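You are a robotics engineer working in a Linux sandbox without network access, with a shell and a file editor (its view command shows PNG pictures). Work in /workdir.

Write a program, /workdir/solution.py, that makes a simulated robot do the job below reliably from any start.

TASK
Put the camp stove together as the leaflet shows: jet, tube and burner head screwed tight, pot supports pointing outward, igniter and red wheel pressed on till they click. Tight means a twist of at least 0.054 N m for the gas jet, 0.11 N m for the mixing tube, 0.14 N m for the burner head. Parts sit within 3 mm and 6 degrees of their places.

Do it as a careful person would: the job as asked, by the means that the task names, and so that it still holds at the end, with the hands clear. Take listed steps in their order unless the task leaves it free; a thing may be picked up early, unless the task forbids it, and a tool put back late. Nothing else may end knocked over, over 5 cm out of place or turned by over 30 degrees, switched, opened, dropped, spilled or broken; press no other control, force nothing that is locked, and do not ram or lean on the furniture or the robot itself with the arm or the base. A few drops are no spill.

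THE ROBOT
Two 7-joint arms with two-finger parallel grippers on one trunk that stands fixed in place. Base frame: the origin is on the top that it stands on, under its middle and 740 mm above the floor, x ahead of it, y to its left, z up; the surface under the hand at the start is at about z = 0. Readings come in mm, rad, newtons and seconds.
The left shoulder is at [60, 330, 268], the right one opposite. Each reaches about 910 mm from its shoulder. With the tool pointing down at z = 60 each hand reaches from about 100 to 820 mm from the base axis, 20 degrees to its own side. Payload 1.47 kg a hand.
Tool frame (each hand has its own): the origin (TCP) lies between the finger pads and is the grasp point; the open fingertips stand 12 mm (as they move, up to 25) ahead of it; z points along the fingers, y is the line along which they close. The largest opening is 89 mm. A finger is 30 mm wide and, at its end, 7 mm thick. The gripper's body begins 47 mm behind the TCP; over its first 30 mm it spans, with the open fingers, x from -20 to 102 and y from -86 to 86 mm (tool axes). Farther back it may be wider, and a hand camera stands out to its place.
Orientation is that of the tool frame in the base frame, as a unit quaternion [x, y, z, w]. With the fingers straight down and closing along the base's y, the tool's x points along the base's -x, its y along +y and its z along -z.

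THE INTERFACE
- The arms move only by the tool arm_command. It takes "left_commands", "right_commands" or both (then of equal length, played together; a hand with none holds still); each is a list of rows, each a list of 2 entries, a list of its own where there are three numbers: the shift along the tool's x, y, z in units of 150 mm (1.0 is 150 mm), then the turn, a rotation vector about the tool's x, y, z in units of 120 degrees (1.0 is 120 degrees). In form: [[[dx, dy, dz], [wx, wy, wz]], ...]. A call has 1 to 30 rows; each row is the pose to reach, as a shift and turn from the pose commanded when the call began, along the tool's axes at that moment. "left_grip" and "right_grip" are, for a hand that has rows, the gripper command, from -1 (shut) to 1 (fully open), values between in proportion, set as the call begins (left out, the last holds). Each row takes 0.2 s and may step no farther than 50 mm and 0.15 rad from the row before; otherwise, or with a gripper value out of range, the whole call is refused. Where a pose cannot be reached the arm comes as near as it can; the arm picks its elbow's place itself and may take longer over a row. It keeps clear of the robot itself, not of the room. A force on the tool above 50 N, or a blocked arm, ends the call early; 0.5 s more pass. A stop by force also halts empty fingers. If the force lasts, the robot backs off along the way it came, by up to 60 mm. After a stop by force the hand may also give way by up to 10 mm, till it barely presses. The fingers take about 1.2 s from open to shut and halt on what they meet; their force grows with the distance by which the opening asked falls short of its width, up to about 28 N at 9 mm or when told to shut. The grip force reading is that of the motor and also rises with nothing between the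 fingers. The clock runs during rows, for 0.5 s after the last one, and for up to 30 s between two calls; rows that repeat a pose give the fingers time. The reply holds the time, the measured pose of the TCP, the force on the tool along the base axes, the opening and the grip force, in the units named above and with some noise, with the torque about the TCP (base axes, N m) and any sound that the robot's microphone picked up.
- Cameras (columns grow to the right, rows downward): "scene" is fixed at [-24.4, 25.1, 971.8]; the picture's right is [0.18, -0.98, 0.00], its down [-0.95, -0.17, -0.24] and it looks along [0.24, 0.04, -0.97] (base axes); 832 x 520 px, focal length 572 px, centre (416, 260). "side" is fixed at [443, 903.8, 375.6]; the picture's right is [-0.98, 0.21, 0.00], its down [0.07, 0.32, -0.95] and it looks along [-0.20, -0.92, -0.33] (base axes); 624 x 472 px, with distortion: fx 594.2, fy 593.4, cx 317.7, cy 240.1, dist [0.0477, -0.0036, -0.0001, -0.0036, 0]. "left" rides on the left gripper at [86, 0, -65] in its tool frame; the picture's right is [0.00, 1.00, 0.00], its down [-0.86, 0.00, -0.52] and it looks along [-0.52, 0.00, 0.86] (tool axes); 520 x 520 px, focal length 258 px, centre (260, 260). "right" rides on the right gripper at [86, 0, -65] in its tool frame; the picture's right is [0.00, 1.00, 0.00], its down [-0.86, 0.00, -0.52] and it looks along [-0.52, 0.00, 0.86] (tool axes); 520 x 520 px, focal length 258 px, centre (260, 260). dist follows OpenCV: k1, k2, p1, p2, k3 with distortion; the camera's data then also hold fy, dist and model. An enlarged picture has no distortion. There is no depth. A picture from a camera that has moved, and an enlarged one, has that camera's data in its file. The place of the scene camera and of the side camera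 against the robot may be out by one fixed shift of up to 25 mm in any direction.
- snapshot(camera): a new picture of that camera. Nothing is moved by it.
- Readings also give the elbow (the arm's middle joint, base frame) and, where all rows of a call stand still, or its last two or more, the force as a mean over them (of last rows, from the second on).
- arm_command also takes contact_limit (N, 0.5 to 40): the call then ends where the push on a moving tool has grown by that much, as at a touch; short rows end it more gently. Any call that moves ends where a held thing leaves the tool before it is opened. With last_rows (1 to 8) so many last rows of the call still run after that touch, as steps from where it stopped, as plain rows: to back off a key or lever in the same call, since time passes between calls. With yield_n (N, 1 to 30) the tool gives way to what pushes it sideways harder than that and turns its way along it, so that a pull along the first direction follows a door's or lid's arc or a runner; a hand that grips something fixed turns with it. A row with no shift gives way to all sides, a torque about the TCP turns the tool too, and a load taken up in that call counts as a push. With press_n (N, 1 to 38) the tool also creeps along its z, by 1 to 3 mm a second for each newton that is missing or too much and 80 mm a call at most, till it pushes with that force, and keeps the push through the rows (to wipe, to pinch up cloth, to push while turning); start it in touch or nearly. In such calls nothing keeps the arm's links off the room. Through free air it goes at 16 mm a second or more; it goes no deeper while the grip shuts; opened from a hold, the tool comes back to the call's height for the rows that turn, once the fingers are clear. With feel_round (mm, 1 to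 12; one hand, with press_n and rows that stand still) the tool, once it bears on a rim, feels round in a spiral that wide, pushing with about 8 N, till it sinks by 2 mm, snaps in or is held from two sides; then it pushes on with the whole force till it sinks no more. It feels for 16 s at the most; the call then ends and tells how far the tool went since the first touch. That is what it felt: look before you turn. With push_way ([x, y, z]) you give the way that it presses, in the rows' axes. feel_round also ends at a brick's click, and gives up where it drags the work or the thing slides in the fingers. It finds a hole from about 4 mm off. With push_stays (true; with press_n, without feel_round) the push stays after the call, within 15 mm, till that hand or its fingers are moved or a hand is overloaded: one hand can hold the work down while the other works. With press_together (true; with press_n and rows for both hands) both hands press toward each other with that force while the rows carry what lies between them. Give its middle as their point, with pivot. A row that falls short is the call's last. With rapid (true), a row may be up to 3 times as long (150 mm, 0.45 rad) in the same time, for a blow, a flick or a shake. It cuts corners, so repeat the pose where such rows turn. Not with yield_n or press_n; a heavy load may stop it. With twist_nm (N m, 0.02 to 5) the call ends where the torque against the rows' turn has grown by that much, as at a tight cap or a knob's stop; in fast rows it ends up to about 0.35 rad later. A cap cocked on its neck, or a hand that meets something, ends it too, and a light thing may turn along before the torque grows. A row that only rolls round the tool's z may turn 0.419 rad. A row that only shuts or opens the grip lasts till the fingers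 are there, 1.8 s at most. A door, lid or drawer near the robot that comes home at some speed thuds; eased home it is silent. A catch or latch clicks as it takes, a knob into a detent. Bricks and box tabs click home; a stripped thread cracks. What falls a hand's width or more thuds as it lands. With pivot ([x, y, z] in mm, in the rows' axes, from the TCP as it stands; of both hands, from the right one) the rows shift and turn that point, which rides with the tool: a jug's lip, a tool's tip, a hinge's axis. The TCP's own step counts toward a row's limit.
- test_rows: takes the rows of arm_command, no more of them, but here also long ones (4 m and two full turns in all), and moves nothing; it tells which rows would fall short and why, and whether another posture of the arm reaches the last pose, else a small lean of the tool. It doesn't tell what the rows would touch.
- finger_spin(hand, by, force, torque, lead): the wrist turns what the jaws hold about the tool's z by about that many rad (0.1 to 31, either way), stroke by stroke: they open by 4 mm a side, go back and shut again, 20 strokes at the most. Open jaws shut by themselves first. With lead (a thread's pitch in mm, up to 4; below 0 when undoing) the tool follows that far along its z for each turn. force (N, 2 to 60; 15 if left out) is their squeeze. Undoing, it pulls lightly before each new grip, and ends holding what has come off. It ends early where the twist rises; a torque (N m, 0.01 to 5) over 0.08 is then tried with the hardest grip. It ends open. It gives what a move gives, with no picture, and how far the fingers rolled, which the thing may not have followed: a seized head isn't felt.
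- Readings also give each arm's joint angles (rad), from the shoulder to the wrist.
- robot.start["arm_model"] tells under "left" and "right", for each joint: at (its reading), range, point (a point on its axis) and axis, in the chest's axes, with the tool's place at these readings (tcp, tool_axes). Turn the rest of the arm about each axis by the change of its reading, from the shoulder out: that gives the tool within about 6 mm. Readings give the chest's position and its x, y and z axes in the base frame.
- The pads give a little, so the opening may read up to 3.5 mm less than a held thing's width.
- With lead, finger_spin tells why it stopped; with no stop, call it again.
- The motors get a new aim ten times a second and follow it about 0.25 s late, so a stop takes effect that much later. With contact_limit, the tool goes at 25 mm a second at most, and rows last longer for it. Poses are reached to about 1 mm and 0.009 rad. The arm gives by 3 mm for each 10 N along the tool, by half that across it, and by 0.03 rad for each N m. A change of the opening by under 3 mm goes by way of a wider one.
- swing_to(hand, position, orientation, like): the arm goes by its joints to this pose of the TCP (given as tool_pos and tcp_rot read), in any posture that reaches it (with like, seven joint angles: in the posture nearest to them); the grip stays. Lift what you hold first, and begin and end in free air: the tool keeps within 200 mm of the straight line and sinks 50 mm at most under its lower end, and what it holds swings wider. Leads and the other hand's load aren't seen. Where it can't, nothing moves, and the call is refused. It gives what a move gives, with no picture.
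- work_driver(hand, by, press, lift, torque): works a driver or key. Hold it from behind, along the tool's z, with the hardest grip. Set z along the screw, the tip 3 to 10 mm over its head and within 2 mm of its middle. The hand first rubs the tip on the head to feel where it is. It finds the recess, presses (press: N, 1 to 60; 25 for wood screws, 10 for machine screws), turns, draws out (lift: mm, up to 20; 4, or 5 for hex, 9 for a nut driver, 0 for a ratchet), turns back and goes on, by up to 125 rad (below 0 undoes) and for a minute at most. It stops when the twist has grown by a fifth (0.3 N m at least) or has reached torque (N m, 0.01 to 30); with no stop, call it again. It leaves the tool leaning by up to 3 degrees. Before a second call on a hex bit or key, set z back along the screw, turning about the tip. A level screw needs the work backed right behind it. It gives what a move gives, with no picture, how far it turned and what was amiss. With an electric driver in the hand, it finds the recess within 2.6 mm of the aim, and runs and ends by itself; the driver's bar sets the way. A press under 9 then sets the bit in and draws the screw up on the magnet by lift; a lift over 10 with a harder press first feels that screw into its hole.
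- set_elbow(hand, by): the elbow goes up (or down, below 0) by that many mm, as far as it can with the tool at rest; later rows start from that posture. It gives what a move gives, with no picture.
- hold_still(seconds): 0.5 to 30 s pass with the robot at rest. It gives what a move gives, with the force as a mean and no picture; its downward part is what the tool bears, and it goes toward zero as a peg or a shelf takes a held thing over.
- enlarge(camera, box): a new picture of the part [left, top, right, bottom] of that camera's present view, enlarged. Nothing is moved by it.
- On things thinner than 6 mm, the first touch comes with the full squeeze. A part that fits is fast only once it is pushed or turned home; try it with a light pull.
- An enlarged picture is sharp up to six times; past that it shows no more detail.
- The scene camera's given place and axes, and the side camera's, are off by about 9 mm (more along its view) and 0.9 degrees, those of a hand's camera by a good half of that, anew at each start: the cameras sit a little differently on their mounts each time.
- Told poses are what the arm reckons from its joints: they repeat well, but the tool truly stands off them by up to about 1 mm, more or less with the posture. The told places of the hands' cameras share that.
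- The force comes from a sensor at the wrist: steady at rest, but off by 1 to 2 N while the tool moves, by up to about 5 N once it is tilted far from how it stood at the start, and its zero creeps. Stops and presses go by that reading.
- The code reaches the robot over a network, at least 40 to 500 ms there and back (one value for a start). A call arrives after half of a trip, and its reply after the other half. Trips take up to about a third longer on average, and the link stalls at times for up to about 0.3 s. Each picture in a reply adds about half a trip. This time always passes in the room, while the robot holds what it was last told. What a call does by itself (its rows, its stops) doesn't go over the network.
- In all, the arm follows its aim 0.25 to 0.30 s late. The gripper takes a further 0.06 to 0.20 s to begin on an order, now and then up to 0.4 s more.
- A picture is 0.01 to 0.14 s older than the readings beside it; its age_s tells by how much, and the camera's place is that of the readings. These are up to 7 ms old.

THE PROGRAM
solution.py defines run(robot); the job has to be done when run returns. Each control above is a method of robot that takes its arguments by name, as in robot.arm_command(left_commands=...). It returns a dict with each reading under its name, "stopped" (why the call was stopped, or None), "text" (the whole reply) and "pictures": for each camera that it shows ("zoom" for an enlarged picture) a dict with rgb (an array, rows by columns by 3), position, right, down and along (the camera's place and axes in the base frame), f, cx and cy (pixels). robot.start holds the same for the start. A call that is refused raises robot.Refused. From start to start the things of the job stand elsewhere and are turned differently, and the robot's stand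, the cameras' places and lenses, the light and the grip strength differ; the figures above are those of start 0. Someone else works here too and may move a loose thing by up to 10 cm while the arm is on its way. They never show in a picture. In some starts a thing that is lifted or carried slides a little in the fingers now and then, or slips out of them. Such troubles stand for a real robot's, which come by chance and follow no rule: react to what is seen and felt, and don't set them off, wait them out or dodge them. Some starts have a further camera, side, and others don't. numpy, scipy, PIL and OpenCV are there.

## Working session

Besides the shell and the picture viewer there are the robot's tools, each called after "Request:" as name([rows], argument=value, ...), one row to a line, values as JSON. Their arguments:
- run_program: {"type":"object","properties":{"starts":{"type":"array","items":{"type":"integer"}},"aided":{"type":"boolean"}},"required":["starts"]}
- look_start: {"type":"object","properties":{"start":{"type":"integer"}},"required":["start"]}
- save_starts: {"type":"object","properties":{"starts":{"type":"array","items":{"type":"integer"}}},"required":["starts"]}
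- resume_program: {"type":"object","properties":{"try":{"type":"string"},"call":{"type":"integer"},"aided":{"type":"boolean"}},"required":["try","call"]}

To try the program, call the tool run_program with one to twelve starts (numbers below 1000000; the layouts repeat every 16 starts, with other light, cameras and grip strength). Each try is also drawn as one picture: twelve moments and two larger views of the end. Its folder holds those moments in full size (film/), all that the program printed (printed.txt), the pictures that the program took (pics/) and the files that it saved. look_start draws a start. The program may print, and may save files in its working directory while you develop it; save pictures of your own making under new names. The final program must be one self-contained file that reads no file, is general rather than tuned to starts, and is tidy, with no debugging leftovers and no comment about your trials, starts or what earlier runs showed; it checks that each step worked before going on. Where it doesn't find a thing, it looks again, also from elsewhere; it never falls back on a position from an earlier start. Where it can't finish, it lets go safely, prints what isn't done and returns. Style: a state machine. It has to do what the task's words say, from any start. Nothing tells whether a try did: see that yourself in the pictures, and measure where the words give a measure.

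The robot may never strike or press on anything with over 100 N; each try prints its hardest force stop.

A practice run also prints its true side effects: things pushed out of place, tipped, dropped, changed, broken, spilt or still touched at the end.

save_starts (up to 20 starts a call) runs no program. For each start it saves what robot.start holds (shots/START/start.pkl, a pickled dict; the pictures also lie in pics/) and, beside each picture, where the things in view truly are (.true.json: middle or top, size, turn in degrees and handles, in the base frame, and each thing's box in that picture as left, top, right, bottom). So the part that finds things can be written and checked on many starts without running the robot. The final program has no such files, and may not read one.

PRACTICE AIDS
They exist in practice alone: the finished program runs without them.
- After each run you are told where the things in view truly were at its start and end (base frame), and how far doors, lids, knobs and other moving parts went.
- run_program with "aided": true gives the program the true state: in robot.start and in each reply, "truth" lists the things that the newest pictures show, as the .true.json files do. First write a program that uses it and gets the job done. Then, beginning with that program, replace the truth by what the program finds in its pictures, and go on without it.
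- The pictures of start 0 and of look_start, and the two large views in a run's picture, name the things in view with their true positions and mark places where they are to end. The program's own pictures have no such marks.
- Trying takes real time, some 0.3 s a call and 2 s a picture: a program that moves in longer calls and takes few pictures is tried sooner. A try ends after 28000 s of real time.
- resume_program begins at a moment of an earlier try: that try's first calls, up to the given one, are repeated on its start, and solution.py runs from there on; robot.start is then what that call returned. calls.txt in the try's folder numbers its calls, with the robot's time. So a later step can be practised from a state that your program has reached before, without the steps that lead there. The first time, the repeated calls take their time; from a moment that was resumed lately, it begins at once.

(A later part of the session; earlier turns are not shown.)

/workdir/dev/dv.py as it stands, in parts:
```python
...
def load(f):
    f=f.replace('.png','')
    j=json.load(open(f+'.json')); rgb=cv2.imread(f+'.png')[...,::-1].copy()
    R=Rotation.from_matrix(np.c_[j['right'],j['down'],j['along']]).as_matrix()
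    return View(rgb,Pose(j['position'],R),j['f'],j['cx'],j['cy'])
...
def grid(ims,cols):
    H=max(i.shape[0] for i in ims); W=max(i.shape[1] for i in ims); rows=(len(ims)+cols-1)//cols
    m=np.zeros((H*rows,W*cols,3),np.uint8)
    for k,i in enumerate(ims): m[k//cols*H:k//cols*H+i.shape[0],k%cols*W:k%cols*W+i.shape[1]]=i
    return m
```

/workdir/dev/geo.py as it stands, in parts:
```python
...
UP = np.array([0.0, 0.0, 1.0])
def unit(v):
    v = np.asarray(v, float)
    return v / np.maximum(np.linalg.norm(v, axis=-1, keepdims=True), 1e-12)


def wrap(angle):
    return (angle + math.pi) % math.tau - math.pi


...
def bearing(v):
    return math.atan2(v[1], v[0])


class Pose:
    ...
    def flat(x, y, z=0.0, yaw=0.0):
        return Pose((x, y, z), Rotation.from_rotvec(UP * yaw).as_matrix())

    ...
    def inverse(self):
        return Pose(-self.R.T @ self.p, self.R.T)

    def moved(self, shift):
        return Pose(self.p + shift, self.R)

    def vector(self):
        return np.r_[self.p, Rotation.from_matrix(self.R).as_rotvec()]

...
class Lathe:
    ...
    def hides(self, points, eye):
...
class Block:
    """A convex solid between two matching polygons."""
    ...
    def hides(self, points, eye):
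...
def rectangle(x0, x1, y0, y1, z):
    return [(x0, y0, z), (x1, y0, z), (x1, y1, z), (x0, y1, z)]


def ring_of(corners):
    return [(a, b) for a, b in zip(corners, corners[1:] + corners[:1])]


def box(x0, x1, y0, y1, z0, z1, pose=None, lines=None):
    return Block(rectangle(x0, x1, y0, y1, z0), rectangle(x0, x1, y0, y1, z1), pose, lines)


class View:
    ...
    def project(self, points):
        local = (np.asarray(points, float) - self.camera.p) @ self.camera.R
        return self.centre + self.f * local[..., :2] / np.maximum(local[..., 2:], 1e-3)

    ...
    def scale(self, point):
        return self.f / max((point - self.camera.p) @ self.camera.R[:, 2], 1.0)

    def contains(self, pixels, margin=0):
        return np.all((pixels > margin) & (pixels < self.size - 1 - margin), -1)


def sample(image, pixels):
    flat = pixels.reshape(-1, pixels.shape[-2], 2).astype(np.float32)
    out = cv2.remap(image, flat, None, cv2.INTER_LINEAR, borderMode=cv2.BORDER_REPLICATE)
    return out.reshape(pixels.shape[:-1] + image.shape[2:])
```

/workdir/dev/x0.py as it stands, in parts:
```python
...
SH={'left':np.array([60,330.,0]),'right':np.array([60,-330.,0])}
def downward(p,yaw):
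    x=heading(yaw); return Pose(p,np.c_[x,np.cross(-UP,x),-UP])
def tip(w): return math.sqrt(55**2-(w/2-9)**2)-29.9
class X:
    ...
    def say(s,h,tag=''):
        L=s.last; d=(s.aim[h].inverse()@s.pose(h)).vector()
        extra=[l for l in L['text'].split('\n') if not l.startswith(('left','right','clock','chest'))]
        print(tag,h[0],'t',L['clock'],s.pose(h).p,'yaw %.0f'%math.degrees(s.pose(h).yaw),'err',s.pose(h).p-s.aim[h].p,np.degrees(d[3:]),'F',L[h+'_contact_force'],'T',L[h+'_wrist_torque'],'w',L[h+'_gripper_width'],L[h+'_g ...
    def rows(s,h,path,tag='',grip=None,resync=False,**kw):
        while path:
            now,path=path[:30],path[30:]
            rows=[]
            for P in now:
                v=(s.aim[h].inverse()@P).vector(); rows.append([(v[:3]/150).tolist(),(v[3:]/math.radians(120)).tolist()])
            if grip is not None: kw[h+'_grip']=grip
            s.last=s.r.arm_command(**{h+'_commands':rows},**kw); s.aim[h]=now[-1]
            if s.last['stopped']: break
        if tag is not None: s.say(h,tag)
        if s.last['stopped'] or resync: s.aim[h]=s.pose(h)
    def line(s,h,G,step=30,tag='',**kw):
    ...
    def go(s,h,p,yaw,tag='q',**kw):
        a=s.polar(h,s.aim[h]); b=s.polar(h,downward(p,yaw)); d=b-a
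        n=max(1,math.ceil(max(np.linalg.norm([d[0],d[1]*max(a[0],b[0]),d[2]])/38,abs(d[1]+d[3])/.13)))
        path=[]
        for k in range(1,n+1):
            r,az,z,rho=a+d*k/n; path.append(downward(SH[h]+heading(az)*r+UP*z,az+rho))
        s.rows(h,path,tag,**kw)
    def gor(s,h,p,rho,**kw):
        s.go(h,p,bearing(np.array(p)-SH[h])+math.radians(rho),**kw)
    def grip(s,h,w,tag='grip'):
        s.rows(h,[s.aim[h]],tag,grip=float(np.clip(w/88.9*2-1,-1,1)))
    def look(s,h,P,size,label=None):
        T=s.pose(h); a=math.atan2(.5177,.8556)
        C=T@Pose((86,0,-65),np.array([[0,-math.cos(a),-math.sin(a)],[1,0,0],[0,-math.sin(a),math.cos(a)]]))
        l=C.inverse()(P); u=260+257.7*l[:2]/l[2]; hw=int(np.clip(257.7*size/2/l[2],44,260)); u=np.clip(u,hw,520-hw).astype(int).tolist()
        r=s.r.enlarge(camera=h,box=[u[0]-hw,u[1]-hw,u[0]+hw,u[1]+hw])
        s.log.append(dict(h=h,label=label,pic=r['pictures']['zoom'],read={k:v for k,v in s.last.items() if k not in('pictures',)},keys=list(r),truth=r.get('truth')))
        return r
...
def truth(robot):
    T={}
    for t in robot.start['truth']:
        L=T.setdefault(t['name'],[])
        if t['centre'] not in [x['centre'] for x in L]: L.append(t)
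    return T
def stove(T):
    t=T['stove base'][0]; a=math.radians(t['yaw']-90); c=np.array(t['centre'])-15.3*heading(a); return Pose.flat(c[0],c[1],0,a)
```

View /tmp/a.png

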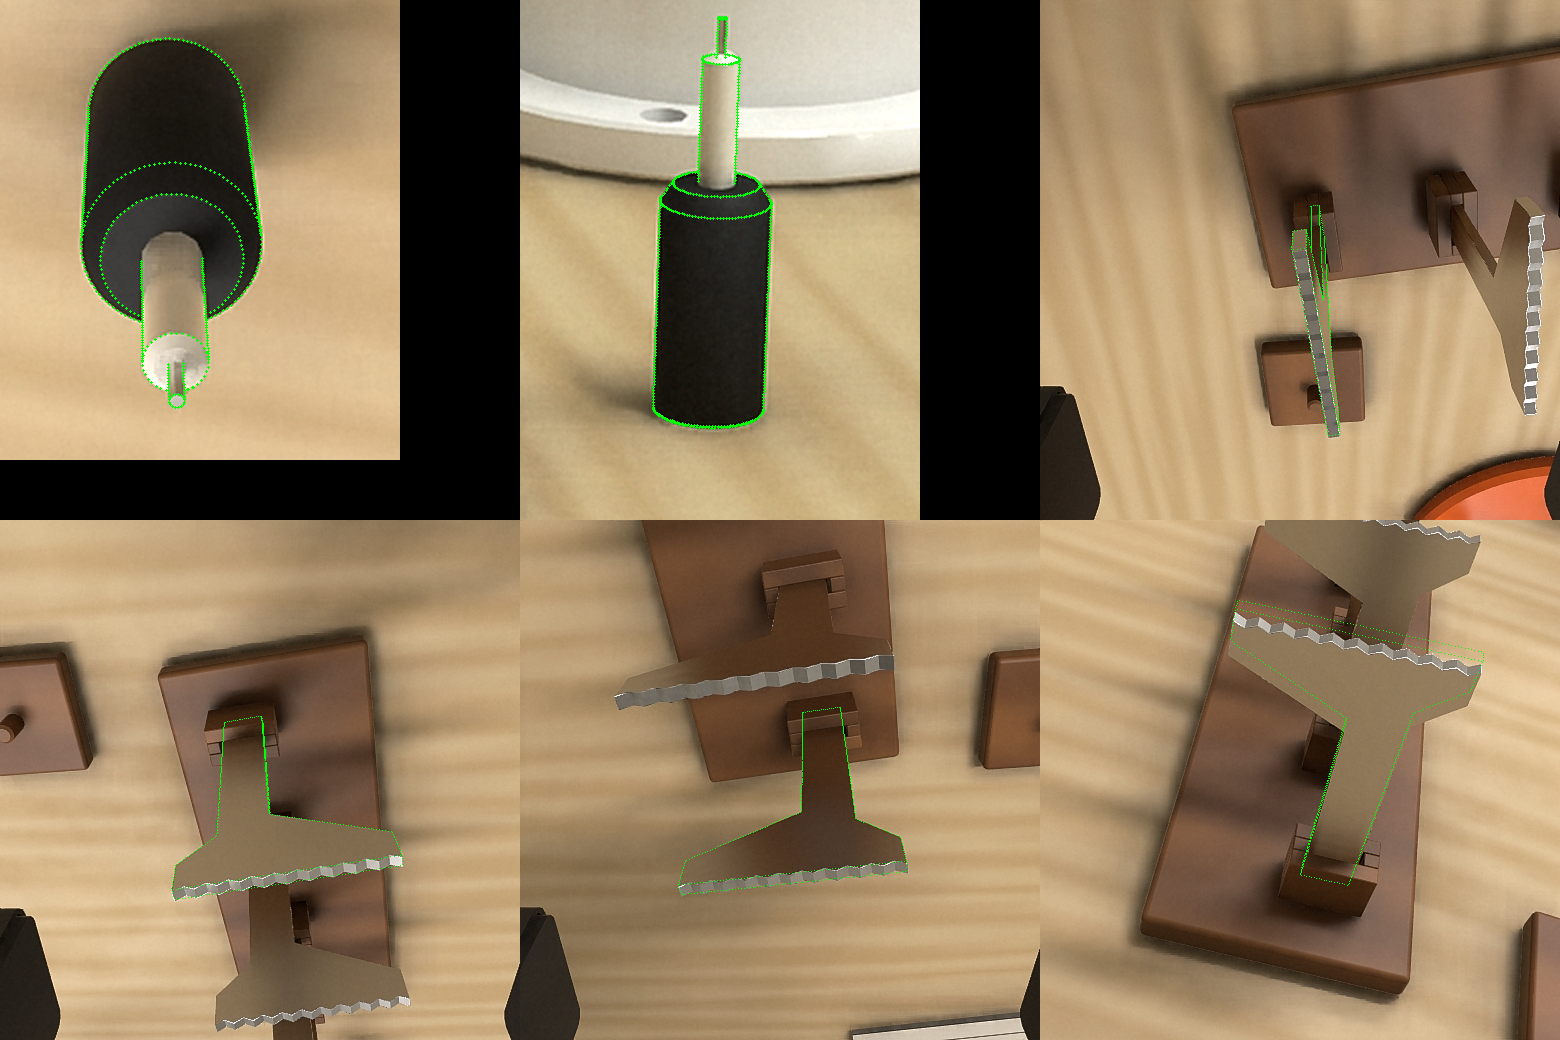

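```bash
cd /workdir; cat > dev/vis.py <<'E'
def outline(solids, pose, view, blockers=(), gap=7.0):
    eye = pose.inverse()(view.camera.p)
    edges = [solid.edges(eye, gap / view.scale(pose.p)) for solid in solids]
    points, tangents = (np.vstack(column) for column in zip(*edges))
    keep = view.contains(view.project(pose(points)), 3)
    points, tangents = points[keep], tangents[keep]
    for others, place in [(solids, pose), *blockers]:
        back = place.inverse()
        for solid in others:
            keep = ~solid.hides((back @ pose)(points), back(view.camera.p))
            points, tangents = points[keep], tangents[keep]
    return points, tangents


def edge_normals(view, pose, points, tangents):
    pixels = view.project(pose(points))
    along = unit(view.project(pose(points + 0.1 * tangents)) - pixels)
    return pixels, along, np.c_[-along[:, 1], along[:, 0]]


def nearest_edges(view, pixels, along, normals, reach):
    steps = np.arange(-reach - 1, reach + 2)
    line = pixels[:, None] + steps[:, None] * normals[:, None]
    profile = sum(sample(view.tone, line + k * along[:, None]) for k in (-2, 0, 2)) / 3
    slope = np.linalg.norm(profile[:, 2:] - profile[:, :-2], axis=2) / 2
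    before, here, after = slope[:, :-2], slope[:, 1:-1], slope[:, 2:]
    peaks = np.where((here >= before) & (here > after), here, 0)
    steps = steps[2:-2]
    best = (np.minimum(peaks, 0.03) * np.exp(-0.5 * (steps / (0.6 * reach)) ** 2)).argmax(1)
    a, b, c, peak = (values[np.arange(len(best)), best] for values in (before, here, after, peaks))
    offset = steps[best] + np.clip(0.5 * (a - c) / np.minimum(a - 2 * b + c, -1e-9), -0.5, 0.5)
    return offset, np.clip((peak - 0.003) / 0.007, 0, 1)


def refine(solids, pose, views, spread, blockers=(), reaches=(8, 6, 4, 3, 3)):
    spread = np.array(spread, float)
    free = np.flatnonzero(spread)
    start, quality = pose, 0.0
    for reach in reaches:
        rows, offsets, weights = [], [], []
        for view in views:
            points, tangents = outline(solids, pose, view, blockers)
            if len(points) < 5:
                continue
            pixels, along, normals = edge_normals(view, pose, points, tangents)
            offset, weight = nearest_edges(view, pixels, along, normals, reach)
            nudged = [view.project((pose @ Pose.step(np.eye(6)[k] * 1e-4))(points)) for k in free]
            rows.append(np.stack([np.sum((u - pixels) * normals, 1) / 1e-4 for u in nudged], 1))
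            offsets.append(offset)
            weights.append(weight)
        if not rows:
            return pose, 0.0
        rows, offsets, weights = np.vstack(rows), np.concatenate(offsets), np.concatenate(weights)
        stiffness = 9 / spread[free] ** 2
        drift = (start.inverse() @ pose).vector()[free]
        step = np.zeros(6)
        for _ in range(8):
            weight = weights / (1 + ((offsets - rows @ step[free]) / max(0.7, reach / 4)) ** 2)
            step[free] = np.linalg.solve(rows.T @ (rows * weight[:, None]) + np.diag(stiffness),
                                         rows.T @ (weight * offsets) - stiffness * drift)
        pose = pose @ Pose.step(step)
        quality = float(np.mean(weights * (np.abs(offsets - rows @ step[free]) < 1.2)))
    return pose, quality


def shrunk(view, factor):
    size = np.round(view.size * factor).astype(int)
    factor = size[0] / view.size[0]
    rgb = cv2.resize(view.rgb, tuple(size), interpolation=cv2.INTER_AREA)
    return View(rgb, view.camera, view.f * factor, *((view.centre + 0.5) * factor))


def edge_score(view, pixels, normals):
    if not hasattr(view, "slopes"):
        view.slopes = [cv2.Sobel(view.tone, cv2.CV_32F, dx, 1 - dx) / 8 for dx in (1, 0)]
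    gx, gy = (sample(slope, pixels) for slope in view.slopes)
    across = np.linalg.norm(gx * normals[..., :1] + gy * normals[..., 1:], axis=-1)
    along = np.linalg.norm(gy * normals[..., :1] - gx * normals[..., 1:], axis=-1)
    return (np.tanh((across - along).clip(0) / 0.025) * view.contains(pixels)).mean(-1)


def search(solids, poses, view, shifts, blockers=(), keep=3):
    """The best few of the poses, each tried at all of the shifts (base frame)."""
    found = []
    for pose in poses:
        points, tangents = outline(solids, pose, view, blockers, gap=4.0)
        if len(points) < 8:
            continue
        pick = np.linspace(0, len(points) - 1, min(len(points), 250)).astype(int)
        _, _, normals = edge_normals(view, pose, points[pick], tangents[pick])
        score = edge_score(view, view.project(pose(points[pick]) + shifts[:, None]), normals)
        for _ in range(keep):
            k = score.argmax()
            found.append((score[k], pose.moved(shifts[k])))
            score[np.linalg.norm(shifts - shifts[k], axis=1) < 1.5] = -1
    return [pose for _, pose in sorted(found, key=lambda item: -item[0])[:keep]]


def disc_of_shifts(radius, step, u=(1, 0, 0), v=(0, 1, 0)):
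    ticks = np.arange(-int(radius / step), int(radius / step) + 1) * step
    a, b = (grid.ravel() for grid in np.meshgrid(ticks, ticks))
    inside = np.hypot(a, b) <= radius
    return np.outer(a[inside], u) + np.outer(b[inside], v)


def locate(solids, poses, view, radius, spread, blockers=(), plane=((1, 0, 0), (0, 1, 0))):
    step = max(0.35, radius / 22)
    coarse = shrunk(view, min(1.0, 1.3 / (step * view.scale(poses[0].p))))
    starts = search(solids, poses, coarse, disc_of_shifts(radius, step, *plane), blockers)
    fits = []
    for pose in starts:
        pose, _ = refine(solids, pose, [coarse], spread, blockers, (4, 3, 3))
        fits.append(refine(solids, pose, [view], spread, blockers))
    return max(fits, key=lambda fit: fit[1], default=(poses[0], 0.0))
E
cat > dev/shapes.py <<'E'
def hexagon(r, z):
    return [(r * math.cos(k * math.pi / 3), r * math.sin(k * math.pi / 3), z) for k in range(6)]


def plate(polygon, lines=()):
    return Block([(x, -1.5, z) for x, z in polygon], [(x, 1.5, z) for x, z in polygon], lines=lines)


def support_solids():
    teeth = [(36 - 2.65 * k, 92 - 1.4 * (k % 2)) for k in range(21)]
    rim = [(-7, 0), (7, 0), (7, 66), (36, 82), *teeth, (-17, 82), (-7, 72.5)]
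    lines = [((a[0], y, a[1]), (b[0], y, b[1])) for y in (-1.5, 1.5) for a, b in ring_of(rim)]
    lines += [((x, -1.5, z), (x, 1.5, z)) for x, z in rim]
    return [plate([(-7, 0), (7, 0), (7, 80), (-7, 80)], lines),
            plate([(7, 66), (36, 82), (36, 90.6), (-17, 90.6), (-17, 82), (-7, 72.5)])]


SOCKETS = [Pose.flat(0, 0, 0, math.pi / 4 + k * math.pi / 2) @ Pose((55, 0, 12)) for k in range(4)]
BASE_SOLIDS = [
    Lathe([(0, 2.5), (74.87, 2.5), (74.87, 8.8), (71.95, 12), (0, 12)]),
    Lathe([(20, 12), (20, 14), (10.95, 14), (10.95, 25), (9.95, 26), (3.5, 26), (3.5, 33.3), (2.95, 34), (0, 34)],
          smooth=(0, 5, 6)),
    Lathe([(8.95, 12), (8.95, 15), (4, 15), (4, 28), (3, 29), (0, 29)], at=(-46, 0)),
    Lathe([(4, 21), (4, 32), (3, 33), (0, 33)], at=(92, 0)),
    box(70.4, 105.4, -11.7, 11.7, 2.6, 21),
    *(box(-11.5, 11.5, -6.1, 6.1, 0, 20, socket) for socket in SOCKETS),
    *(box(-1, 1, -1, 1, 0, 1, socket, ring_of(rectangle(-9, 9, -3.5, 3.5, 20))) for socket in SOCKETS),
]
SLOTS = [Pose((-9.5, 48 * (k - 1.5), 10)) for k in range(4)]
REST_SOLIDS = [box(-36.8, 36.8, -94.3, 94.3, 0, 9.8), *(box(-12, 12, -6.8, 6.8, 0, 17.7, slot) for slot in SLOTS)]
SOLIDS = {
    "gas jet": [Block(hexagon(8, 0), hexagon(8, 12)), Block(hexagon(5, 12), hexagon(3, 16))],
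    "mixing tube": [Lathe([(0, 0), (14.5, 0), (14.5, 44), (13.5, 45), (10, 45), (10, 56), (9, 57), (6.85, 57), (6.85, 1)], smooth=(8,))],
    "air collar": [Lathe([(15.25, 0), (19.5, 0), (19.5, 16), (18.9, 16.6), (16.2, 16.6), (15.25, 15.6), (15.25, 0)], smooth=(2, 6))],
    "wind guard": [Lathe([(10.5, 0), (14, 0), (27.9, 4.4), (28.9, 13.4), (27.3, 13.4), (26, 5.6), (10.5, 2.4), (10.5, 0)], smooth=(1, 7))],
    "burner head": [Lathe([(0, 0), (13.9, 0), (13.9, 14), (20, 14), (20, 26), (15, 28.6), (8, 30.4), (0, 31)], smooth=(5, 6))],
    "igniter": [Lathe([(0, 0), (9, 0), (9, 36), (7, 39), (3, 39), (3, 60), (0.7, 60), (0.7, 67), (0, 67)], smooth=(2, 6))],
    "valve wheel": [Lathe([(0, 0), (14.85, 0), (14.85, 15.1), (13.05, 17.5), (0, 17.5)])],
    "pot support": support_solids(),
}
E
cat > dev/x1.py <<'E'
a_=math.atan2(.5177,.8556); M0=Pose((86,0,-65),np.array([[0,-math.cos(a_),-math.sin(a_)],[1,0,0],[0,-math.sin(a_),math.cos(a_)]]))
MOUNT={'left':Pose((0,0,10.63))@M0@Pose.step(np.r_[-0.03,1.76,-2.56,np.radians([-0.38,0.35,-0.25])]),'right':Pose((0,0,2.13))@M0@Pose.step(np.r_[-2.96,2.06,-0.04,np.radians([0.29,-0.45,0.25])])}
GR={'gas jet':(13.9,3),'mixing tube':(29,20),'air collar':(39,5),'wind guard':(57.5,2.5),'burner head':(40,14.5),'igniter':(18,19),'valve wheel':(29.7,3),'pot support':(3,73)}
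SEAT={'gas jet':((0,0,26),34),'mixing tube':((0,0,14),42),'air collar':((0,0,14),71),'wind guard':((0,0,59),71),'burner head':((0,0,61),71),'igniter':((-46,0,15),29),'valve wheel':((92,0,21),33)}
FLIP=np.diag([1.,-1,-1])
def fingers(w):
    t=tip(w); return [box(-15.5,15.5,w/2,w/2+13,t-70,t+.5),box(-15.5,15.5,-w/2-13,-w/2,t-70,t+.5)]
def draw(name,v,items):
    im=np.clip(v.rgb[...,::-1]*1.2,0,255).astype(np.uint8)
    for solids,pose,bl in items:
        for u in v.project(pose(outline(solids,pose,v,bl,3)[0])): im[int(round(u[1])),int(round(u[0]))]=(0,255,0)
    cv2.imwrite(name+'.jpg',im)
class Y(X):
    n=0
    def view(s,h,P,size):
        p=s.look(h,P,size)['pictures']['zoom']; return View(p['rgb'],s.pose(h)@MOUNT[h],p['f'],p['cx'],p['cy'])
    def still(s,h,n=2,tag=None): s.rows(h,[s.aim[h]]*n,tag=tag)
    def hand(s,h): return [(fingers(s.last[h+'_gripper_width']),s.pose(h))]
    def dr(s,v,items): s.n+=1; draw('d%02d'%s.n,v,items)
    def settle(s,h,G,tol=.3,n=4):
        for k in range(n):
            e=G.p-s.pose(h).p
            if np.linalg.norm(e[:2])<tol: break
            s.rows(h,[s.aim[h].moved(e*[1,1,0])]*2,tag=None)
        print('settle',k,s.pose(h).p-G.p)
    def pick(s,h,n,c,rho,yaw0=0):
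        w,tz=GR[n]; top=max(q.profile[:,1].max() if hasattr(q,'profile') else q.corners[:,2].max() for q in SOLIDS[n])
        s.gor(h,[c[0],c[1],150],rho,tag=None,grip=(w+16)/88.9*2-1)
        s.gor(h,[c[0],c[1],top+45],rho,tag=None); s.still(h)
        v=s.view(h,np.array([c[0],c[1],top/2]),max(w,top)*1.3+14)
        poses=[Pose.flat(c[0],c[1],0,math.radians(a)) for a in (range(0,60,6) if n=='gas jet' else [0])]
        P,q=locate(SOLIDS[n],poses,v,6,(5,5,0,0,0,.3*(n=='gas jet')),s.hand(h)); print(n,'found',P.p,math.degrees(P.yaw),q); s.dr(v,[(SOLIDS[n],P,s.hand(h))])
        yaw=s.aim[h].yaw
        if n=='gas jet': yaw+=wrap((P.yaw-yaw)*6)/6
        G=downward(P.p+UP*(tz+tip(w)),yaw)
        s.line(h,G.moved(UP*(top+2)),tag=None); s.line(h,G,step=10,contact_limit=8,tag='down'); s.settle(h,G)
        s.grip(h,0); s.still(h,2,'held')
        H=s.pose(h).inverse()@Pose.flat(P.p[0],P.p[1],0,yaw); H=Pose((H.p[0],0,H.p[2]),FLIP)
        s.line(h,s.aim[h].moved(UP*30),tag='lift')
        return H
    def inhand(s,h,n,H):
        top=max(q.profile[:,1].max() if hasattr(q,'profile') else q.corners[:,2].max() for q in SOLIDS[n])
        T=s.pose(h); v=s.view(h,(T@H)((0,0,top/2)),max(GR[n][0],top)*1.2+14)
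        P,q=locate(SOLIDS[n],[T@H],v,4,(5,.6,5,.01,.1,.03*(n in('gas jet','pot support'))),s.hand(h),plane=(T.R[:,0],T.R[:,2])); s.dr(v,[(SOLIDS[n],P,s.hand(h))])
        d=((T@H).inverse()@P).vector(); print(n,'inhand d',d[:3],np.degrees(d[3:]),'q',q,'H',(T.inverse()@P).p)
        return T.inverse()@P
    def base(s,h,S,done,held=()):
        v=s.view(h,S((10,0,15)),200); bl=s.hand(h)+[(SOLIDS[n],S@Pose(SEAT[n][0])) for n in done]+list(held)
        P,q=locate(BASE_SOLIDS,[S],v,5,(5,5,1.5,.004,.004,.2),bl); s.dr(v,[(BASE_SOLIDS,P,bl)])
        print('base',P.p,np.degrees(P.vector()[3:]),q); return P
    def bring(s,h,n,H,S,done,rho=None,yaw=None):
        seat,entry=SEAT[n]; c=S(seat); z=max(s.aim[h].p[2],H.p[2]+max([50]+[100 for d in done if d!='gas jet']))
        s.line(h,Pose([*s.aim[h].p[:2],z],s.aim[h].R),tag=None)
        if yaw is None: yaw=bearing(c-SH[h])+math.radians(rho)
        s.go(h,[c[0],c[1],z],yaw,tag=None)
        s.go(h,[c[0],c[1],entry+10+H.p[2]],yaw); s.still(h,3,'hover')
        H=s.inhand(h,n,H); S=s.base(h,S,done,[(SOLIDS[n],s.pose(h)@H)])
        G=downward([0,0,0],yaw); G=G.moved(S(seat)-(G@H).p)
        s.line(h,G.moved(UP*(entry+3-seat[2])),tag=None); s.settle(h,G)
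        s.off=s.aim[h].p-s.pose(h).p
        return H,S,G
    def depth(s,h,G): print('   above seat',s.pose(h).p-G.p)
    def call(s,h,name,**kw):
        s.last=getattr(s.r,name)(**kw); s.say(h,name); s.aim[h]=s.pose(h)
E
cat dev/geo.py dev/vis.py dev/shapes.py dev/x0.py dev/x1.py > solution.py; cat >> solution.py <<'E'
def run(robot):
    x=Y(robot); T=truth(robot); S=stove(T); h='left'
    x.gor('right',[330,-400,300],-90,tag=None)
    n='gas jet'
    x.gor(h,[260,368,200],-120,tag=None)
    H=x.pick(h,n,T[n][0]['centre'],-90)
    H,S,G=x.bring(h,n,H,S,[],rho=-90)
    x.line(h,G.moved(x.off*[1,1,0]),step=1.5,contact_limit=4,tag='touch'); x.depth(h,G)
    x.still(h,3,'rest'); x.depth(h,G)
    x.inhand(h,n,H)
    for k in range(3):
        x.call(h,'finger_spin',hand=h,by=6.28,force=15,torque=0.08,lead=1.5); x.depth(h,G)
        print(x.last['text'][-600:])
        x.inhand(h,n,H)
E
```

```text
(no output)
```

Request:
run_program(starts=[0], aided=true)

```text
start 0: the program crashed; ended at 34 s after 24 calls; force stops 0; side effects: none; picture: runs/006_start0/film.png
truly, at the start (base frame, mm): stove base middle [238.0, 104.0, 17.0], turned 110.0 degrees; air collar middle [398.0, 201.0, 9.0], turned 167.0 degrees; wind guard middle [486.0, 376.0, 7.0], turned 162.0 degrees; pot support middle [191.0, -145.0, 56.0], turned -85.0 degrees; pot support middle [238.0, -141.0, 56.0], turned -85.0 degrees; pot support middle [286.0, -137.0, 56.0], turned -85.0 degrees; pot support middle [334.0, -133.0, 56.0], turned -85.0 degrees; gas jet middle [187.0, 388.0, 8.0], turned 4.0 degrees; mixing tube middle [250.0, 377.0, 29.0], turned 30.0 degrees; burner head middle [429.0, 125.0, 16.0], turned 153.0 degrees; igniter middle [118.0, -155.0,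 31.0], turned -125.0 degrees; valve wheel middle [253.0, 267.0, 9.0], turned -25.0 degrees; leaflet middle [603.0, 104.0, 133.0], turned -85.0 degrees; peg block middle [340.0, -38.0, 11.0], turned -90.0 degrees; slotted rest middle [262.0, -138.0, 14.0], turned -85.0 degrees
truly, at the end (base frame, mm): stove base middle [238.0, 104.0, 17.0], turned 110.0 degrees; air collar middle [398.0, 201.0, 9.0], turned 167.0 degrees; wind guard middle [486.0, 376.0, 7.0], turned 162.0 degrees; pot support middle [191.0, -145.0, 56.0], turned -85.0 degrees; pot support middle [238.0, -141.0, 56.0], turned -85.0 degrees; pot support middle [286.0, -137.0, 56.0], turned -85.0 degrees; pot support middle [334.0, -133.0, 56.0], turned -85.0 degrees; gas jet middle [187.0, 388.0, 8.0], turned 4.0 degrees; mixing tube middle [250.0, 377.0, 29.0], turned 30.0 degrees; burner head middle [429.0, 125.0, 16.0], turned 153.0 degrees; igniter middle [118.0, -155.0, 31.0], turned -125.0 degrees; valve wheel middle [253.0, 267.0, 9.0], turned -25.0 degrees; peg block middle [340.0, -38.0, 11.0], turned -90.0 degrees; slotted rest middle [262.0, -138.0, 14.0], turned -85.0 degrees; leaflet middle [603.0, 104.0, 133.0], turned -85.0 degrees
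gas jet found [187.47 387.98   0.  ] 33.85749524769299 0.93812096118927
down l t 18.6 [202.3 388.8  75.8] yaw -82 err [14.83  0.82 47.74] [-0.57  0.06 -3.68] F [0.1, 0.1, 0.1] T [-0.02, 0.01, 0.0] w 30.1 0.1 q  []
settle 3 [ 8.23  0.92 51.04]
grip l t 23.4 [195.8 388.9  78.7] yaw -82 err [57.86  3.58 50.64] [-1.56  0.68 -3.68] F [-0.1, 0.2, -0.3] T [-0.04, -0.01, 0.01] w 0.0 22.3 q  []
held l t 24.5 [195.8 388.9  78.7] yaw -82 err [57.86  3.58 50.64] [-1.56  0.68 -3.68] F [0.0, 0.0, 0.0] T [0.0, 0.0, 0.01] w 0.0 22.4 q  []
lift l t 25.3 [196.3 389.3 108.3] yaw -82 err [58.36  3.98 50.24] [-1.63  0.11 -3.85] F [0.2, 0.1, -0.1] T [-0.01, 0.03, 0.0] w 0.0 22.7 q  []
q l t 30.7 [303.1 110.3 173.4] yaw -141 err [79.48 11.53 50.51] [-0.56  1.75 -3.98] F [0.2, 0.0, -0.2] T [0.0, 0.03, 0.0] w 0.0 22.5 q [2.016, -1.028, -1.1, 2.527, -0.86, 1.365, -0.998] []
hover l t 31.9 [303.2 110.2 173.5] yaw -141 err [79.58 11.43 50.61] [-0.56  1.75 -3.98] F [0.1, 0.0, -0.3] T [-0.01, 0.01, 0.0] w 0.0 21.8 q  []
gas jet inhand d [ 1.51  0.13 -0.81] [0.01 0.43 0.26] q 0.030364831909537315 H [ 0.47 -0.13 79.7 ]
base [223.84  98.18  -0.03] [ 0.04  0.03 20.29] 0.8879510164260864
Traceback (most recent call last):
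  File "solution.py", line 463, in run
    H,S,G=x.bring(h,n,H,S,[],rho=-90)
          ~~~~~~~^^^^^^^^^^^^^^^^^^^^
  File "solution.py", line 451, in bring
    s.line(h,G.moved(UP*(entry+3-seat[2])),tag=None); s.settle(h,G)
                                                      ~~~~~~~~^^^^^
  File "solution.py", line 416, in settle
    s.rows(h,[s.aim[h].moved(e*[1,1,0])]*2,tag=None)
    ~~~~~~^^^^^^^^^^^^^^^^^^^^^^^^^^^^^^^^^^^^^^^^^^
  File "solution.py", line 357, in rows
    s.last=s.r.arm_command(**{h+'_commands':rows},**kw); s.aim[h]=now[-1]
           ~~~~~~~~~~~~~~~^^^^^^^^^^^^^^^^^^^^^^^^^^^^^
Refused: row 1 steps farther than a row can; nothing moved
```

```bash
cd /workdir; export OMP_NUM_THREADS=1; cat > dev/truth.py <<'E'
import json,glob,numpy as np
def things(s):
    th={}
    for f in glob.glob(f'/workdir/shots/{s}/pics/*.true.json'):
        for x in json.load(open(f))['things']: th[(x['name'],tuple(x['centre']))]=x
    return [x for k,x in sorted(th.items())]
if __name__=='__main__':
  for s in range(16):
    o=[]
    for x in things(s):
        c=np.array(x['centre'][:2]); l=np.linalg.norm(c-[60,330]); r=np.linalg.norm(c-[60,-330])
        if x['name'] in('leaflet','peg block','slotted rest'): continue
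        okl=225<l<700; okr=225<r<700
        if x['name']=='stove base' or not(okl or okr) or np.linalg.norm(c)<200: o.append(f"{x['name']} {c.astype(int).tolist()} L{l:.0f} R{r:.0f}")
    print(s,' | '.join(o))
E
python3 dev/truth.py
cat dev/geo.py dev/vis.py dev/shapes.py dev/x0.py dev/x1.py > solution.py; cat >> solution.py <<'E'
def test(x,h,path):
    rows=[]
    for P in path:
        v=(x.aim[h].inverse()@P).vector(); rows.append([(v[:3]/150).tolist(),(v[3:]/math.radians(120)).tolist()])
    r=x.r.test_rows(**{h+'_commands':rows}); print([np.round(P.p) for P in path][-1],round(math.degrees(path[-1].yaw)),{k:v for k,v in r.items() if k not in('truth','pictures')})
def run(robot):
    x=Y(robot); T=truth(robot); S=stove(T); h='left'
    x.gor('right',[330,-400,300],-90,tag=None)
    x.gor(h,[300,368,150],-120,tag=None)
    for yaw in (-90,0,90,180):
        test(x,h,[downward([187,388,120],math.radians(yaw)),downward([187,388,28],math.radians(yaw))])
    test(x,h,[downward([300,388,120],0),downward([300,388,28],0)])
    x.gor(h,[350,600,300],-120,tag=None)
    test(x,'right',[downward([300,0,200],1),downward([187,388,120],1),downward([187,388,28],1)])
    x.gor(h,[300,368,150],-120,tag=None)
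    try:
        x.call(h,'swing_to',hand=h,position=[187,388,130],orientation=Rotation.from_matrix(downward([0,0,0],-1.5).R).as_quat().tolist()); x.say(h,'q')
        test(x,h,[downward([187,388,28],-1.5)])
        x.line(h,downward([187,388,45],-1.5),tag='q')
        print(x.last['text'])
    except robot.Refused as e: print(e)
E
```

```text
0 gas jet [187, 388] L140 R729 | igniter [118, -155] L488 R184 | mixing tube [250, 377] L196 R732 | stove base [238, 104] L288 R469
1 stove base [214, 46] L323 R406
2 gas jet [76, -76] L406 R255 | stove base [153, 100] L248 R440
3 igniter [141, 129] L217 R466 | mixing tube [252, 350] L193 R707 | pot support [71, -146] L476 R184 | pot support [117, -159] L492 R180 | stove base [272, 40] L359 R426 | wind guard [21, 175] L160 R507
4 pot support [103, -121] L453 R213 | pot support [150, -124] L463 R225 | stove base [211, 88] L285 R444 | wind guard [278, 350] L219 R714
5 stove base [275, 139] L288 R516 | wind guard [240, 397] L192 R749
6 stove base [363, -268] L670 R309
7 burner head [73, 71] L259 R401 | stove base [275, 114] L305 R493 | valve wheel [174, -13] L361 R337 | wind guard [260, 412] L216 R768
8 stove base [308, 76] L355 R476
9 igniter [179, 50] L304 R398 | stove base [248, 156] L256 R521 | wind guard [230, 403] L185 R752
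10 pot support [136, -132] L468 R212 | stove base [188, 23] L333 R375
11 mixing tube [195, 406] L155 R748 | stove base [247, 104] L293 R473
12 igniter [132, -99] L435 R242 | stove base [266, 71] L331 R451
13 stove base [427, -194] L640 R391
14 stove base [355, 265] L302 R664 | wind guard [49, 159] L171 R489
15 stove base [287, 56] L356 R448
```

Request:
run_program(starts=[0], aided=true)

```text
start 0: the program ran to its end; ended at 23 s after 14 calls; force stops 0; side effects: none; picture: runs/007_start0/film.png
truly, at the start (base frame, mm): stove base middle [238.0, 104.0, 17.0], turned 110.0 degrees; air collar middle [398.0, 201.0, 9.0], turned 167.0 degrees; wind guard middle [486.0, 376.0, 7.0], turned 162.0 degrees; pot support middle [191.0, -145.0, 56.0], turned -85.0 degrees; pot support middle [238.0, -141.0, 56.0], turned -85.0 degrees; pot support middle [286.0, -137.0, 56.0], turned -85.0 degrees; pot support middle [334.0, -133.0, 56.0], turned -85.0 degrees; gas jet middle [187.0, 388.0, 8.0], turned 4.0 degrees; mixing tube middle [250.0, 377.0, 29.0], turned 30.0 degrees; burner head middle [429.0, 125.0, 16.0], turned 153.0 degrees; igniter middle [118.0, -155.0, 31.0], turned -125.0 degrees; valve wheel middle [253.0, 267.0, 9.0], turned -25.0 degrees; leaflet middle [603.0, 104.0, 133.0], turned -85.0 degrees; peg block middle [340.0, -38.0, 11.0], turned -90.0 degrees; slotted rest middle [262.0, -138.0, 14.0], turned -85.0 degrees
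truly, at the end (base frame, mm): stove base middle [238.0, 104.0, 17.0], turned 110.0 degrees; air collar middle [398.0, 201.0, 9.0], turned 167.0 degrees; wind guard middle [486.0, 376.0, 7.0], turned 162.0 degrees; pot support middle [191.0, -145.0, 56.0], turned -85.0 degrees; pot support middle [238.0, -141.0, 56.0], turned -85.0 degrees; pot support middle [286.0, -137.0, 56.0], turned -85.0 degrees; pot support middle [334.0, -133.0, 56.0], turned -85.0 degrees; gas jet middle [187.0, 388.0, 8.0], turned 4.0 degrees; mixing tube middle [250.0, 377.0, 29.0], turned 30.0 degrees; burner head middle [429.0, 125.0, 16.0], turned 153.0 degrees; igniter middle [118.0, -155.0, 31.0], turned -125.0 degrees; valve wheel middle [253.0, 267.0, 9.0], turned -25.0 degrees; slotted rest middle [262.0, -138.0, 14.0], turned -85.0 degrees
ach': ''}
[187. 388.  28.] 57 {'stopped': None, 'text': 'right hand would fall short: row 2, 3 (row 2: the arm is stretched; short by 13.0 mm and 0.0 rad; no clear posture reaches the last pose from here; it does with the tool turned by [0.262, 0.052, 0.0] rad about the base axes)', 'right hand would fall short': 'row 2, 3 (row 2: the arm is stretched; short by 13.0 mm and 0.0 rad; no clear posture reaches the last pose from here; it does with the tool turned by [0.262, 0.052, 0.0] rad about the base axes)'}
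swing_to l t 21.6 [187.3 387.8 129.6] yaw -86 err [-112.7   19.8  -20.4] [  0.12   0.23 -24.98] F [0.1, 0.0, -0.1] T [0.0, 0.02, 0.0] w 88.7 0.2 q  []
q l t 21.6 [187.3 387.8 129.6] yaw -86 err [0. 0. 0.] [0. 0. 0.] F [0.1, 0.0, -0.1] T [0.0, 0.02, 0.0] w 88.7 0.2 q [1.012, 1.325, -2.244, 2.958, -2.271, -1.445, -0.344] []
[187. 388.  28.] -86 {'stopped': None, 'text': "left hand would fall short: row 1 (row 1: the arm would meet the robot's body; short by 97.0 mm and 0.0 rad; no clear posture reaches the last pose from here; it does with the tool turned by [-0.192, 0.175, 0.0] rad about the base axes)", 'left hand would fall short': "row 1 (row 1: the arm would meet the robot's body; short by 97.0 mm and 0.0 rad; no clear posture reaches the last pose from here; it does with the tool turned by [-0.192, 0.175, 0.0] rad about the base axes)"}
q l t 22.5 [187.  388.1 125.4] yaw -86 err [ 0.   0.1 80.4] [-0.01  0.32  0.08] F [0.1, 0.4, 0.0] T [-0.05, 0.01, 0.01] w 88.7 0.1 q [1.012, 1.319, -2.227, 2.965, -2.255, -1.433, -0.349] []
clock: 22.5
left_tool_pos: [187.0, 388.1, 125.4]
left_tcp_rot: [0.731, -0.682, 0.002, 0.002]
left_contact_force: [0.1, 0.4, 0.0]
left_wrist_torque: [-0.05, 0.01, 0.01]
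left_gripper_width: 88.7
left_gripper_force: 0.1
left_joint angles: [1.012, 1.319, -2.227, 2.965, -2.255, -1.433, -0.349]
left_elbow: [241.3, 117.9, 372.1]
left hand out of reach, approached as far as the arm can: row 1 (row 1: the arm would meet the robot's body; short by 24.0 mm and 0.0 rad)
right_tool_pos: [329.7, -399.7, 300.5]
right_tcp_rot: [-0.613, 0.79, -0.001, 0.001]
right_contact_force: [0.1, 0.1, 0.0]
right_wrist_torque: [0.0, 0.02, -0.02]
right_gripper_width: 88.7
right_gripper_force: 0.1
right_joint angles: [0.019, -0.719, -0.195, 2.431, -0.131, 1.415, 1.714]
right_elbow: [-94.0, -343.0, 523.1]
left joints allow a turn about the tool's z of: [0.524, 0.0]
chest position: [-0.1, 0.0, 268.0]
chest axes: [[1.0, 0.0, 0.0], [0.0, 1.0, 0.0], [0.0, 0.0, 1.0]]
```

```bash
cd /workdir; cut -c1-420 runs/007_start0/printed.txt | head -7
```

```text
[187. 388.  28.] -90 {'stopped': None, 'text': "left hand would fall short: row 2 (row 2: the arm would meet the robot's body; short by 92.0 mm and 0.0 rad; no clear posture reaches the last pose from here; it does with the tool turned by [-0.262, 0.0, 0.0] rad about the base axes)", 'left hand would fall short': "row 2 (row 2: the arm would meet the robot's body; short by 92.0 mm and 0.0 rad; no clear posture reache
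[187. 388.  28.] 0 {'stopped': None, 'text': 'left hand would fall short: row 2 (row 2: joint 2, 4 at its end (1 is at the shoulder); short by 70.0 mm and 0.0 rad; another posture of the arm reaches the last pose)', 'left hand would fall short': 'row 2 (row 2: joint 2, 4 at its end (1 is at the shoulder); short by 70.0 mm and 0.0 rad; another posture of the arm reaches the last pose)'}
[187. 388.  28.] 90 {'stopped': None, 'text': 'left hand would fall short: row 1, 2 (row 1: joint 2, 7 at its end (1 is at the shoulder); short by 39.0 mm and 0.89 rad; no clear posture reaches the last pose from here; it does with the tool turned by [0.0, 0.262, 0.0] rad about the base axes)', 'left hand would fall short': 'row 1, 2 (row 1: joint 2, 7 at its end (1 is at the shoulder); short by 39.0 mm and 0.89 rad;
[187. 388.  28.] 180 {'stopped': None, 'text': "left hand would fall short: row 1, 2 (row 1: the arm would meet the robot's body; short by 41.0 mm and 0.419 rad; no clear posture reaches the last pose from here; it does with the tool turned by [-0.262, 0.0, 0.0] rad about the base axes)", 'left hand would fall short': "row 1, 2 (row 1: the arm would meet the robot's body; short by 41.0 mm and 0.419 rad; no clear post
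[300. 388.  28.] 0 {'stopped': None, 'text': 'every row is in reach', 'every row is in reach': ''}
[187. 388.  28.] 57 {'stopped': None, 'text': 'right hand would fall short: row 2, 3 (row 2: the arm is stretched; short by 13.0 mm and 0.0 rad; no clear posture reaches the last pose from here; it does with the tool turned by [0.262, 0.052, 0.0] rad about the base axes)', 'right hand would fall short': 'row 2, 3 (row 2: the arm is stretched; short by 13.0 mm and 0.0 rad; no clear posture reaches the last pose from h
swing_to l t 21.6 [187.3 387.8 129.6] yaw -86 err [-112.7   19.8  -20.4] [  0.12   0.23 -24.98] F [0.1, 0.0, -0.1] T [0.0, 0.02, 0.0] w 88.7 0.2 q  []
```

```bash
cd /workdir; python3 - <<'E'
s=open('dev/x0.py').read()
s=s.replace("if s.last['stopped'] or resync:","if s.last['stopped'] or resync or 'out of reach' in s.last['text']:")
open('dev/x0.py','w').write(s)
E
cat >> dev/x1.py <<'E'
    def calibrate(s,h,S):
        from scipy.optimize import least_squares
        MOUNT[h]=M0; obs=[]; sg=1 if h=='left' else -1
        for z,rho in ((190,-120),(95,-120),(95,0),(95,120)):
            s.gor(h,S((0,0,z)),sg*rho,tag=None); s.still(h)
            v=s.view(h,S((10,0,15)),220)
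            P,q=locate(BASE_SOLIDS,[S],v,14,(20,20,10,.02,.02,.2),s.hand(h)); print('cal',P.p,q)
            obs.append((s.pose(h),v.camera.inverse()@P))
        def res(x):
            B=Pose.flat(x[6],x[7],0,x[8]).inverse()
            return np.concatenate([(B@T@M0@Pose.step(x[:6])@o).vector()*[1,1,1,100,100,100] for T,o in obs]+[x[:6]*[.03,.03,.03,20,20,20]])
        r=least_squares(res,np.r_[np.zeros(6),S.p[:2],S.yaw]); print(h,'mount',r.x[:3],np.degrees(r.x[3:6]),r.x[6:8],'rms',r.fun[:-6].reshape(-1,6).std(0))
        MOUNT[h]=M0@Pose.step(r.x[:6]); print('MOUNT',h,MOUNT[h].vector().round(5).tolist())
        return Pose.flat(r.x[6],r.x[7],0,r.x[8])
E
cat dev/geo.py dev/vis.py dev/shapes.py dev/x0.py dev/x1.py > solution.py; cat >> solution.py <<'E'
def run(robot):
    x=Y(robot); T=truth(robot); S=stove(T); h='left'
    x.gor('right',[330,-400,300],-90,tag=None)
    n='gas jet'
    S=x.calibrate(h,S)
    H=x.pick(h,n,T[n][0]['centre'],-130)
    H,S,G=x.bring(h,n,H,S,[],rho=-90)
    x.line(h,G.moved(x.off*[1,1,0]),step=1.5,contact_limit=4,tag='touch'); x.depth(h,G)
    x.still(h,3,'rest'); x.depth(h,G)
    x.inhand(h,n,H)
    for k in range(3):
        x.call(h,'finger_spin',hand=h,by=6.28,force=15,torque=0.08,lead=1.5); x.depth(h,G)
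        x.inhand(h,n,H)
E
```

```text
(no output)
```

Request:
run_program(starts=[12], aided=true)

```text
start 12: the program ran to its end; ended at 157 s after 41 calls; force stops 0; side effects: none; picture: runs/008_start12/film.png
truly, at the start (base frame, mm): stove base middle [266.0, 71.0, 17.0], turned 102.0 degrees; air collar middle [171.0, 294.0, 9.0], turned 93.0 degrees; wind guard middle [213.0, 224.0, 7.0], turned -171.0 degrees; pot support middle [317.0, -192.0, 56.0], turned -111.0 degrees; pot support middle [362.0, -209.0, 56.0], turned -111.0 degrees; pot support middle [407.0, -226.0, 56.0], turned -111.0 degrees; pot support middle [452.0, -243.0, 56.0], turned -111.0 degrees; gas jet middle [411.0, 67.0, 8.0], turned -59.0 degrees; mixing tube middle [491.0, 72.0, 29.0], turned 37.0 degrees; burner head middle [344.0, 259.0, 16.0], turned -88.0 degrees; igniter middle [132.0, -99.0, 31.0], turned 94.0 degrees; valve wheel middle [403.0, -99.0, 9.0], turned -47.0 degrees; slotted rest middle [385.0, -216.0, 14.0], turned -111.0 degrees; peg block middle [340.0, -88.0, 11.0], turned -90.0 degrees; leaflet middle [645.0, 98.0, 133.0], turned -84.0 degrees
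truly, at the end (base frame, mm): stove base middle [266.0, 72.0, 17.0], turned 102.0 degrees; air collar middle [171.0, 294.0, 9.0], turned 93.0 degrees; wind guard middle [213.0, 224.0, 7.0], turned -171.0 degrees; pot support middle [317.0, -192.0, 56.0], turned -111.0 degrees; pot support middle [362.0, -209.0, 56.0], turned -111.0 degrees; pot support middle [407.0, -226.0, 56.0], turned -111.0 degrees; pot support middle [452.0, -243.0, 56.0], turned -111.0 degrees; gas jet middle [251.0, 68.0, 34.0], turned -23.0 degrees; mixing tube middle [491.0, 72.0, 29.0], turned 37.0 degrees; burner head middle [344.0, 259.0, 16.0], turned -88.0 degrees; igniter middle [132.0, -99.0, 31.0], turned 94.0 degrees; valve wheel middle [403.0, -99.0, 9.0], turned -47.0 degrees; peg block middle [340.0, -88.0, 11.0], turned -90.0 degrees; slotted rest middle [385.0, -216.0, 14.0], turned -111.0 degrees; leaflet middle [645.0, 98.0, 133.0], turned -84.0 degrees
grip l t 50.5 [410.1  66.4  28.6] yaw -155 err [0.09 0.32 0.54] [-0.02  0.11 -0.12] F [0.2, 0.0, -0.1] T [0.01, 0.03, 0.0] w 15.8 28.0 q  []
held l t 52.0 [410.1  66.4  28.6] yaw -155 err [0.09 0.32 0.54] [-0.02  0.11 -0.12] F [0.2, -0.1, 0.2] T [0.03, 0.03, 0.0] w 15.8 28.0 q  []
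lift l t 53.2 [410.1  66.6  58.4] yaw -155 err [0.09 0.52 0.34] [-0.02  0.11 -0.12] F [0.4, 0.0, -0.3] T [0.02, 0.06, 0.0] w 15.8 27.8 q  []
q l t 57.7 [252.4  68.4  72.8] yaw -144 err [-0.87 -0.01  0.2 ] [-0.11 -0.04  0.1 ] F [0.3, 0.0, -0.1] T [0.01, 0.04, 0.0] w 15.8 27.9 q [0.852, -0.182, 0.089, 2.751, 0.028, 0.574, -1.59] []
hover l t 59.4 [252.6  68.3  73.1] yaw -144 err [-0.67 -0.11  0.5 ] [-0.11 -0.04  0.1 ] F [0.4, 0.0, -0.2] T [0.01, 0.06, 0.0] w 15.8 27.6 q  []
gas jet inhand d [-2.93  0.9  -4.65] [0.14 0.63 3.16] q 0.56294846534729 H [-2.77 -0.9  33.25]
base [252.93  69.11  -4.95] [ 0.23  0.   12.89] 0.8334019184112549
settle 1 [ 0.11 -0.19 11.19]
touch l t 66.0 [250.4  68.3  60.8] yaw -144 err [ 0.43 -0.26  6.49] [-0.11 -0.04  0.1 ] F [0.3, -0.4, -0.4] T [0.01, 0.05, 0.0] w 15.8 27.8 q  ["stopped in row 6 (left hand): the force on the tool changed by as much as was asked; the commanded pose now lies on the row's line, as far along as the tool got"]
   above seat [0.21 0.21 6.49]
rest l t 67.7 [250.5  68.1  61. ] yaw -144 err [ 0.1 -0.2  0.2] [0. 0. 0.] F [0.4, -0.3, -0.1] T [0.05, 0.06, 0.0] w 15.8 28.1 q  []
   above seat [0.31 0.01 6.69]
gas jet inhand d [ 0.2  -0.12  0.1 ] [-0.3   0.01  4.76] q 0.9291608333587646 H [-2.56 -0.79 33.15]
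finger_spin l t 96.5 [250.9  68.5  59.3] yaw -144 err [ 0.5  0.2 -1.5] [-0.18  0.18  0.  ] F [0.4, -0.3, 0.2] T [0.05, 0.05, 0.0] w 24.8 0.2 q  ['fingers rolled: 6.283', 'strokes: 3']
   above seat [0.71 0.41 4.99]
gas jet inhand d [ 1.14 -0.15 -1.63] [-0.1  -0.15  7.17] q 0.7993535399436951 H [-1.63 -0.81 34.9 ]
finger_spin l t 126.4 [250.7  68.2  57.6] yaw -144 err [-0.2 -0.3 -1.7] [-0.33 -0.11 -0.11] F [0.4, 0.0, -0.1] T [0.01, 0.06, 0.0] w 24.4 0.1 q  ['fingers rolled: 6.283', 'strokes: 3']
   above seat [0.51 0.11 3.29]
gas jet inhand d [ 3.79 -0.01  1.7 ] [ 0.08 -0.77  0.77] q 0.36800554394721985 H [ 1.03 -1.09 31.6 ]
finger_spin l t 155.7 [250.9  68.4  56. ] yaw -143 err [ 0.2  0.2 -1.6] [-0.15 -0.29 -0.26] F [0.4, 0.0, 0.0] T [0.01, 0.06, 0.0] w 22.4 0.0 q  ['fingers rolled: 6.283', 'strokes: 3']
   above seat [0.71 0.31 1.69]
gas jet inhand d [ 4.61 -0.04  2.49] [ 0.08 -0.22  0.62] q 0.3751222491264343 H [ 1.87 -1.1  30.81]
```

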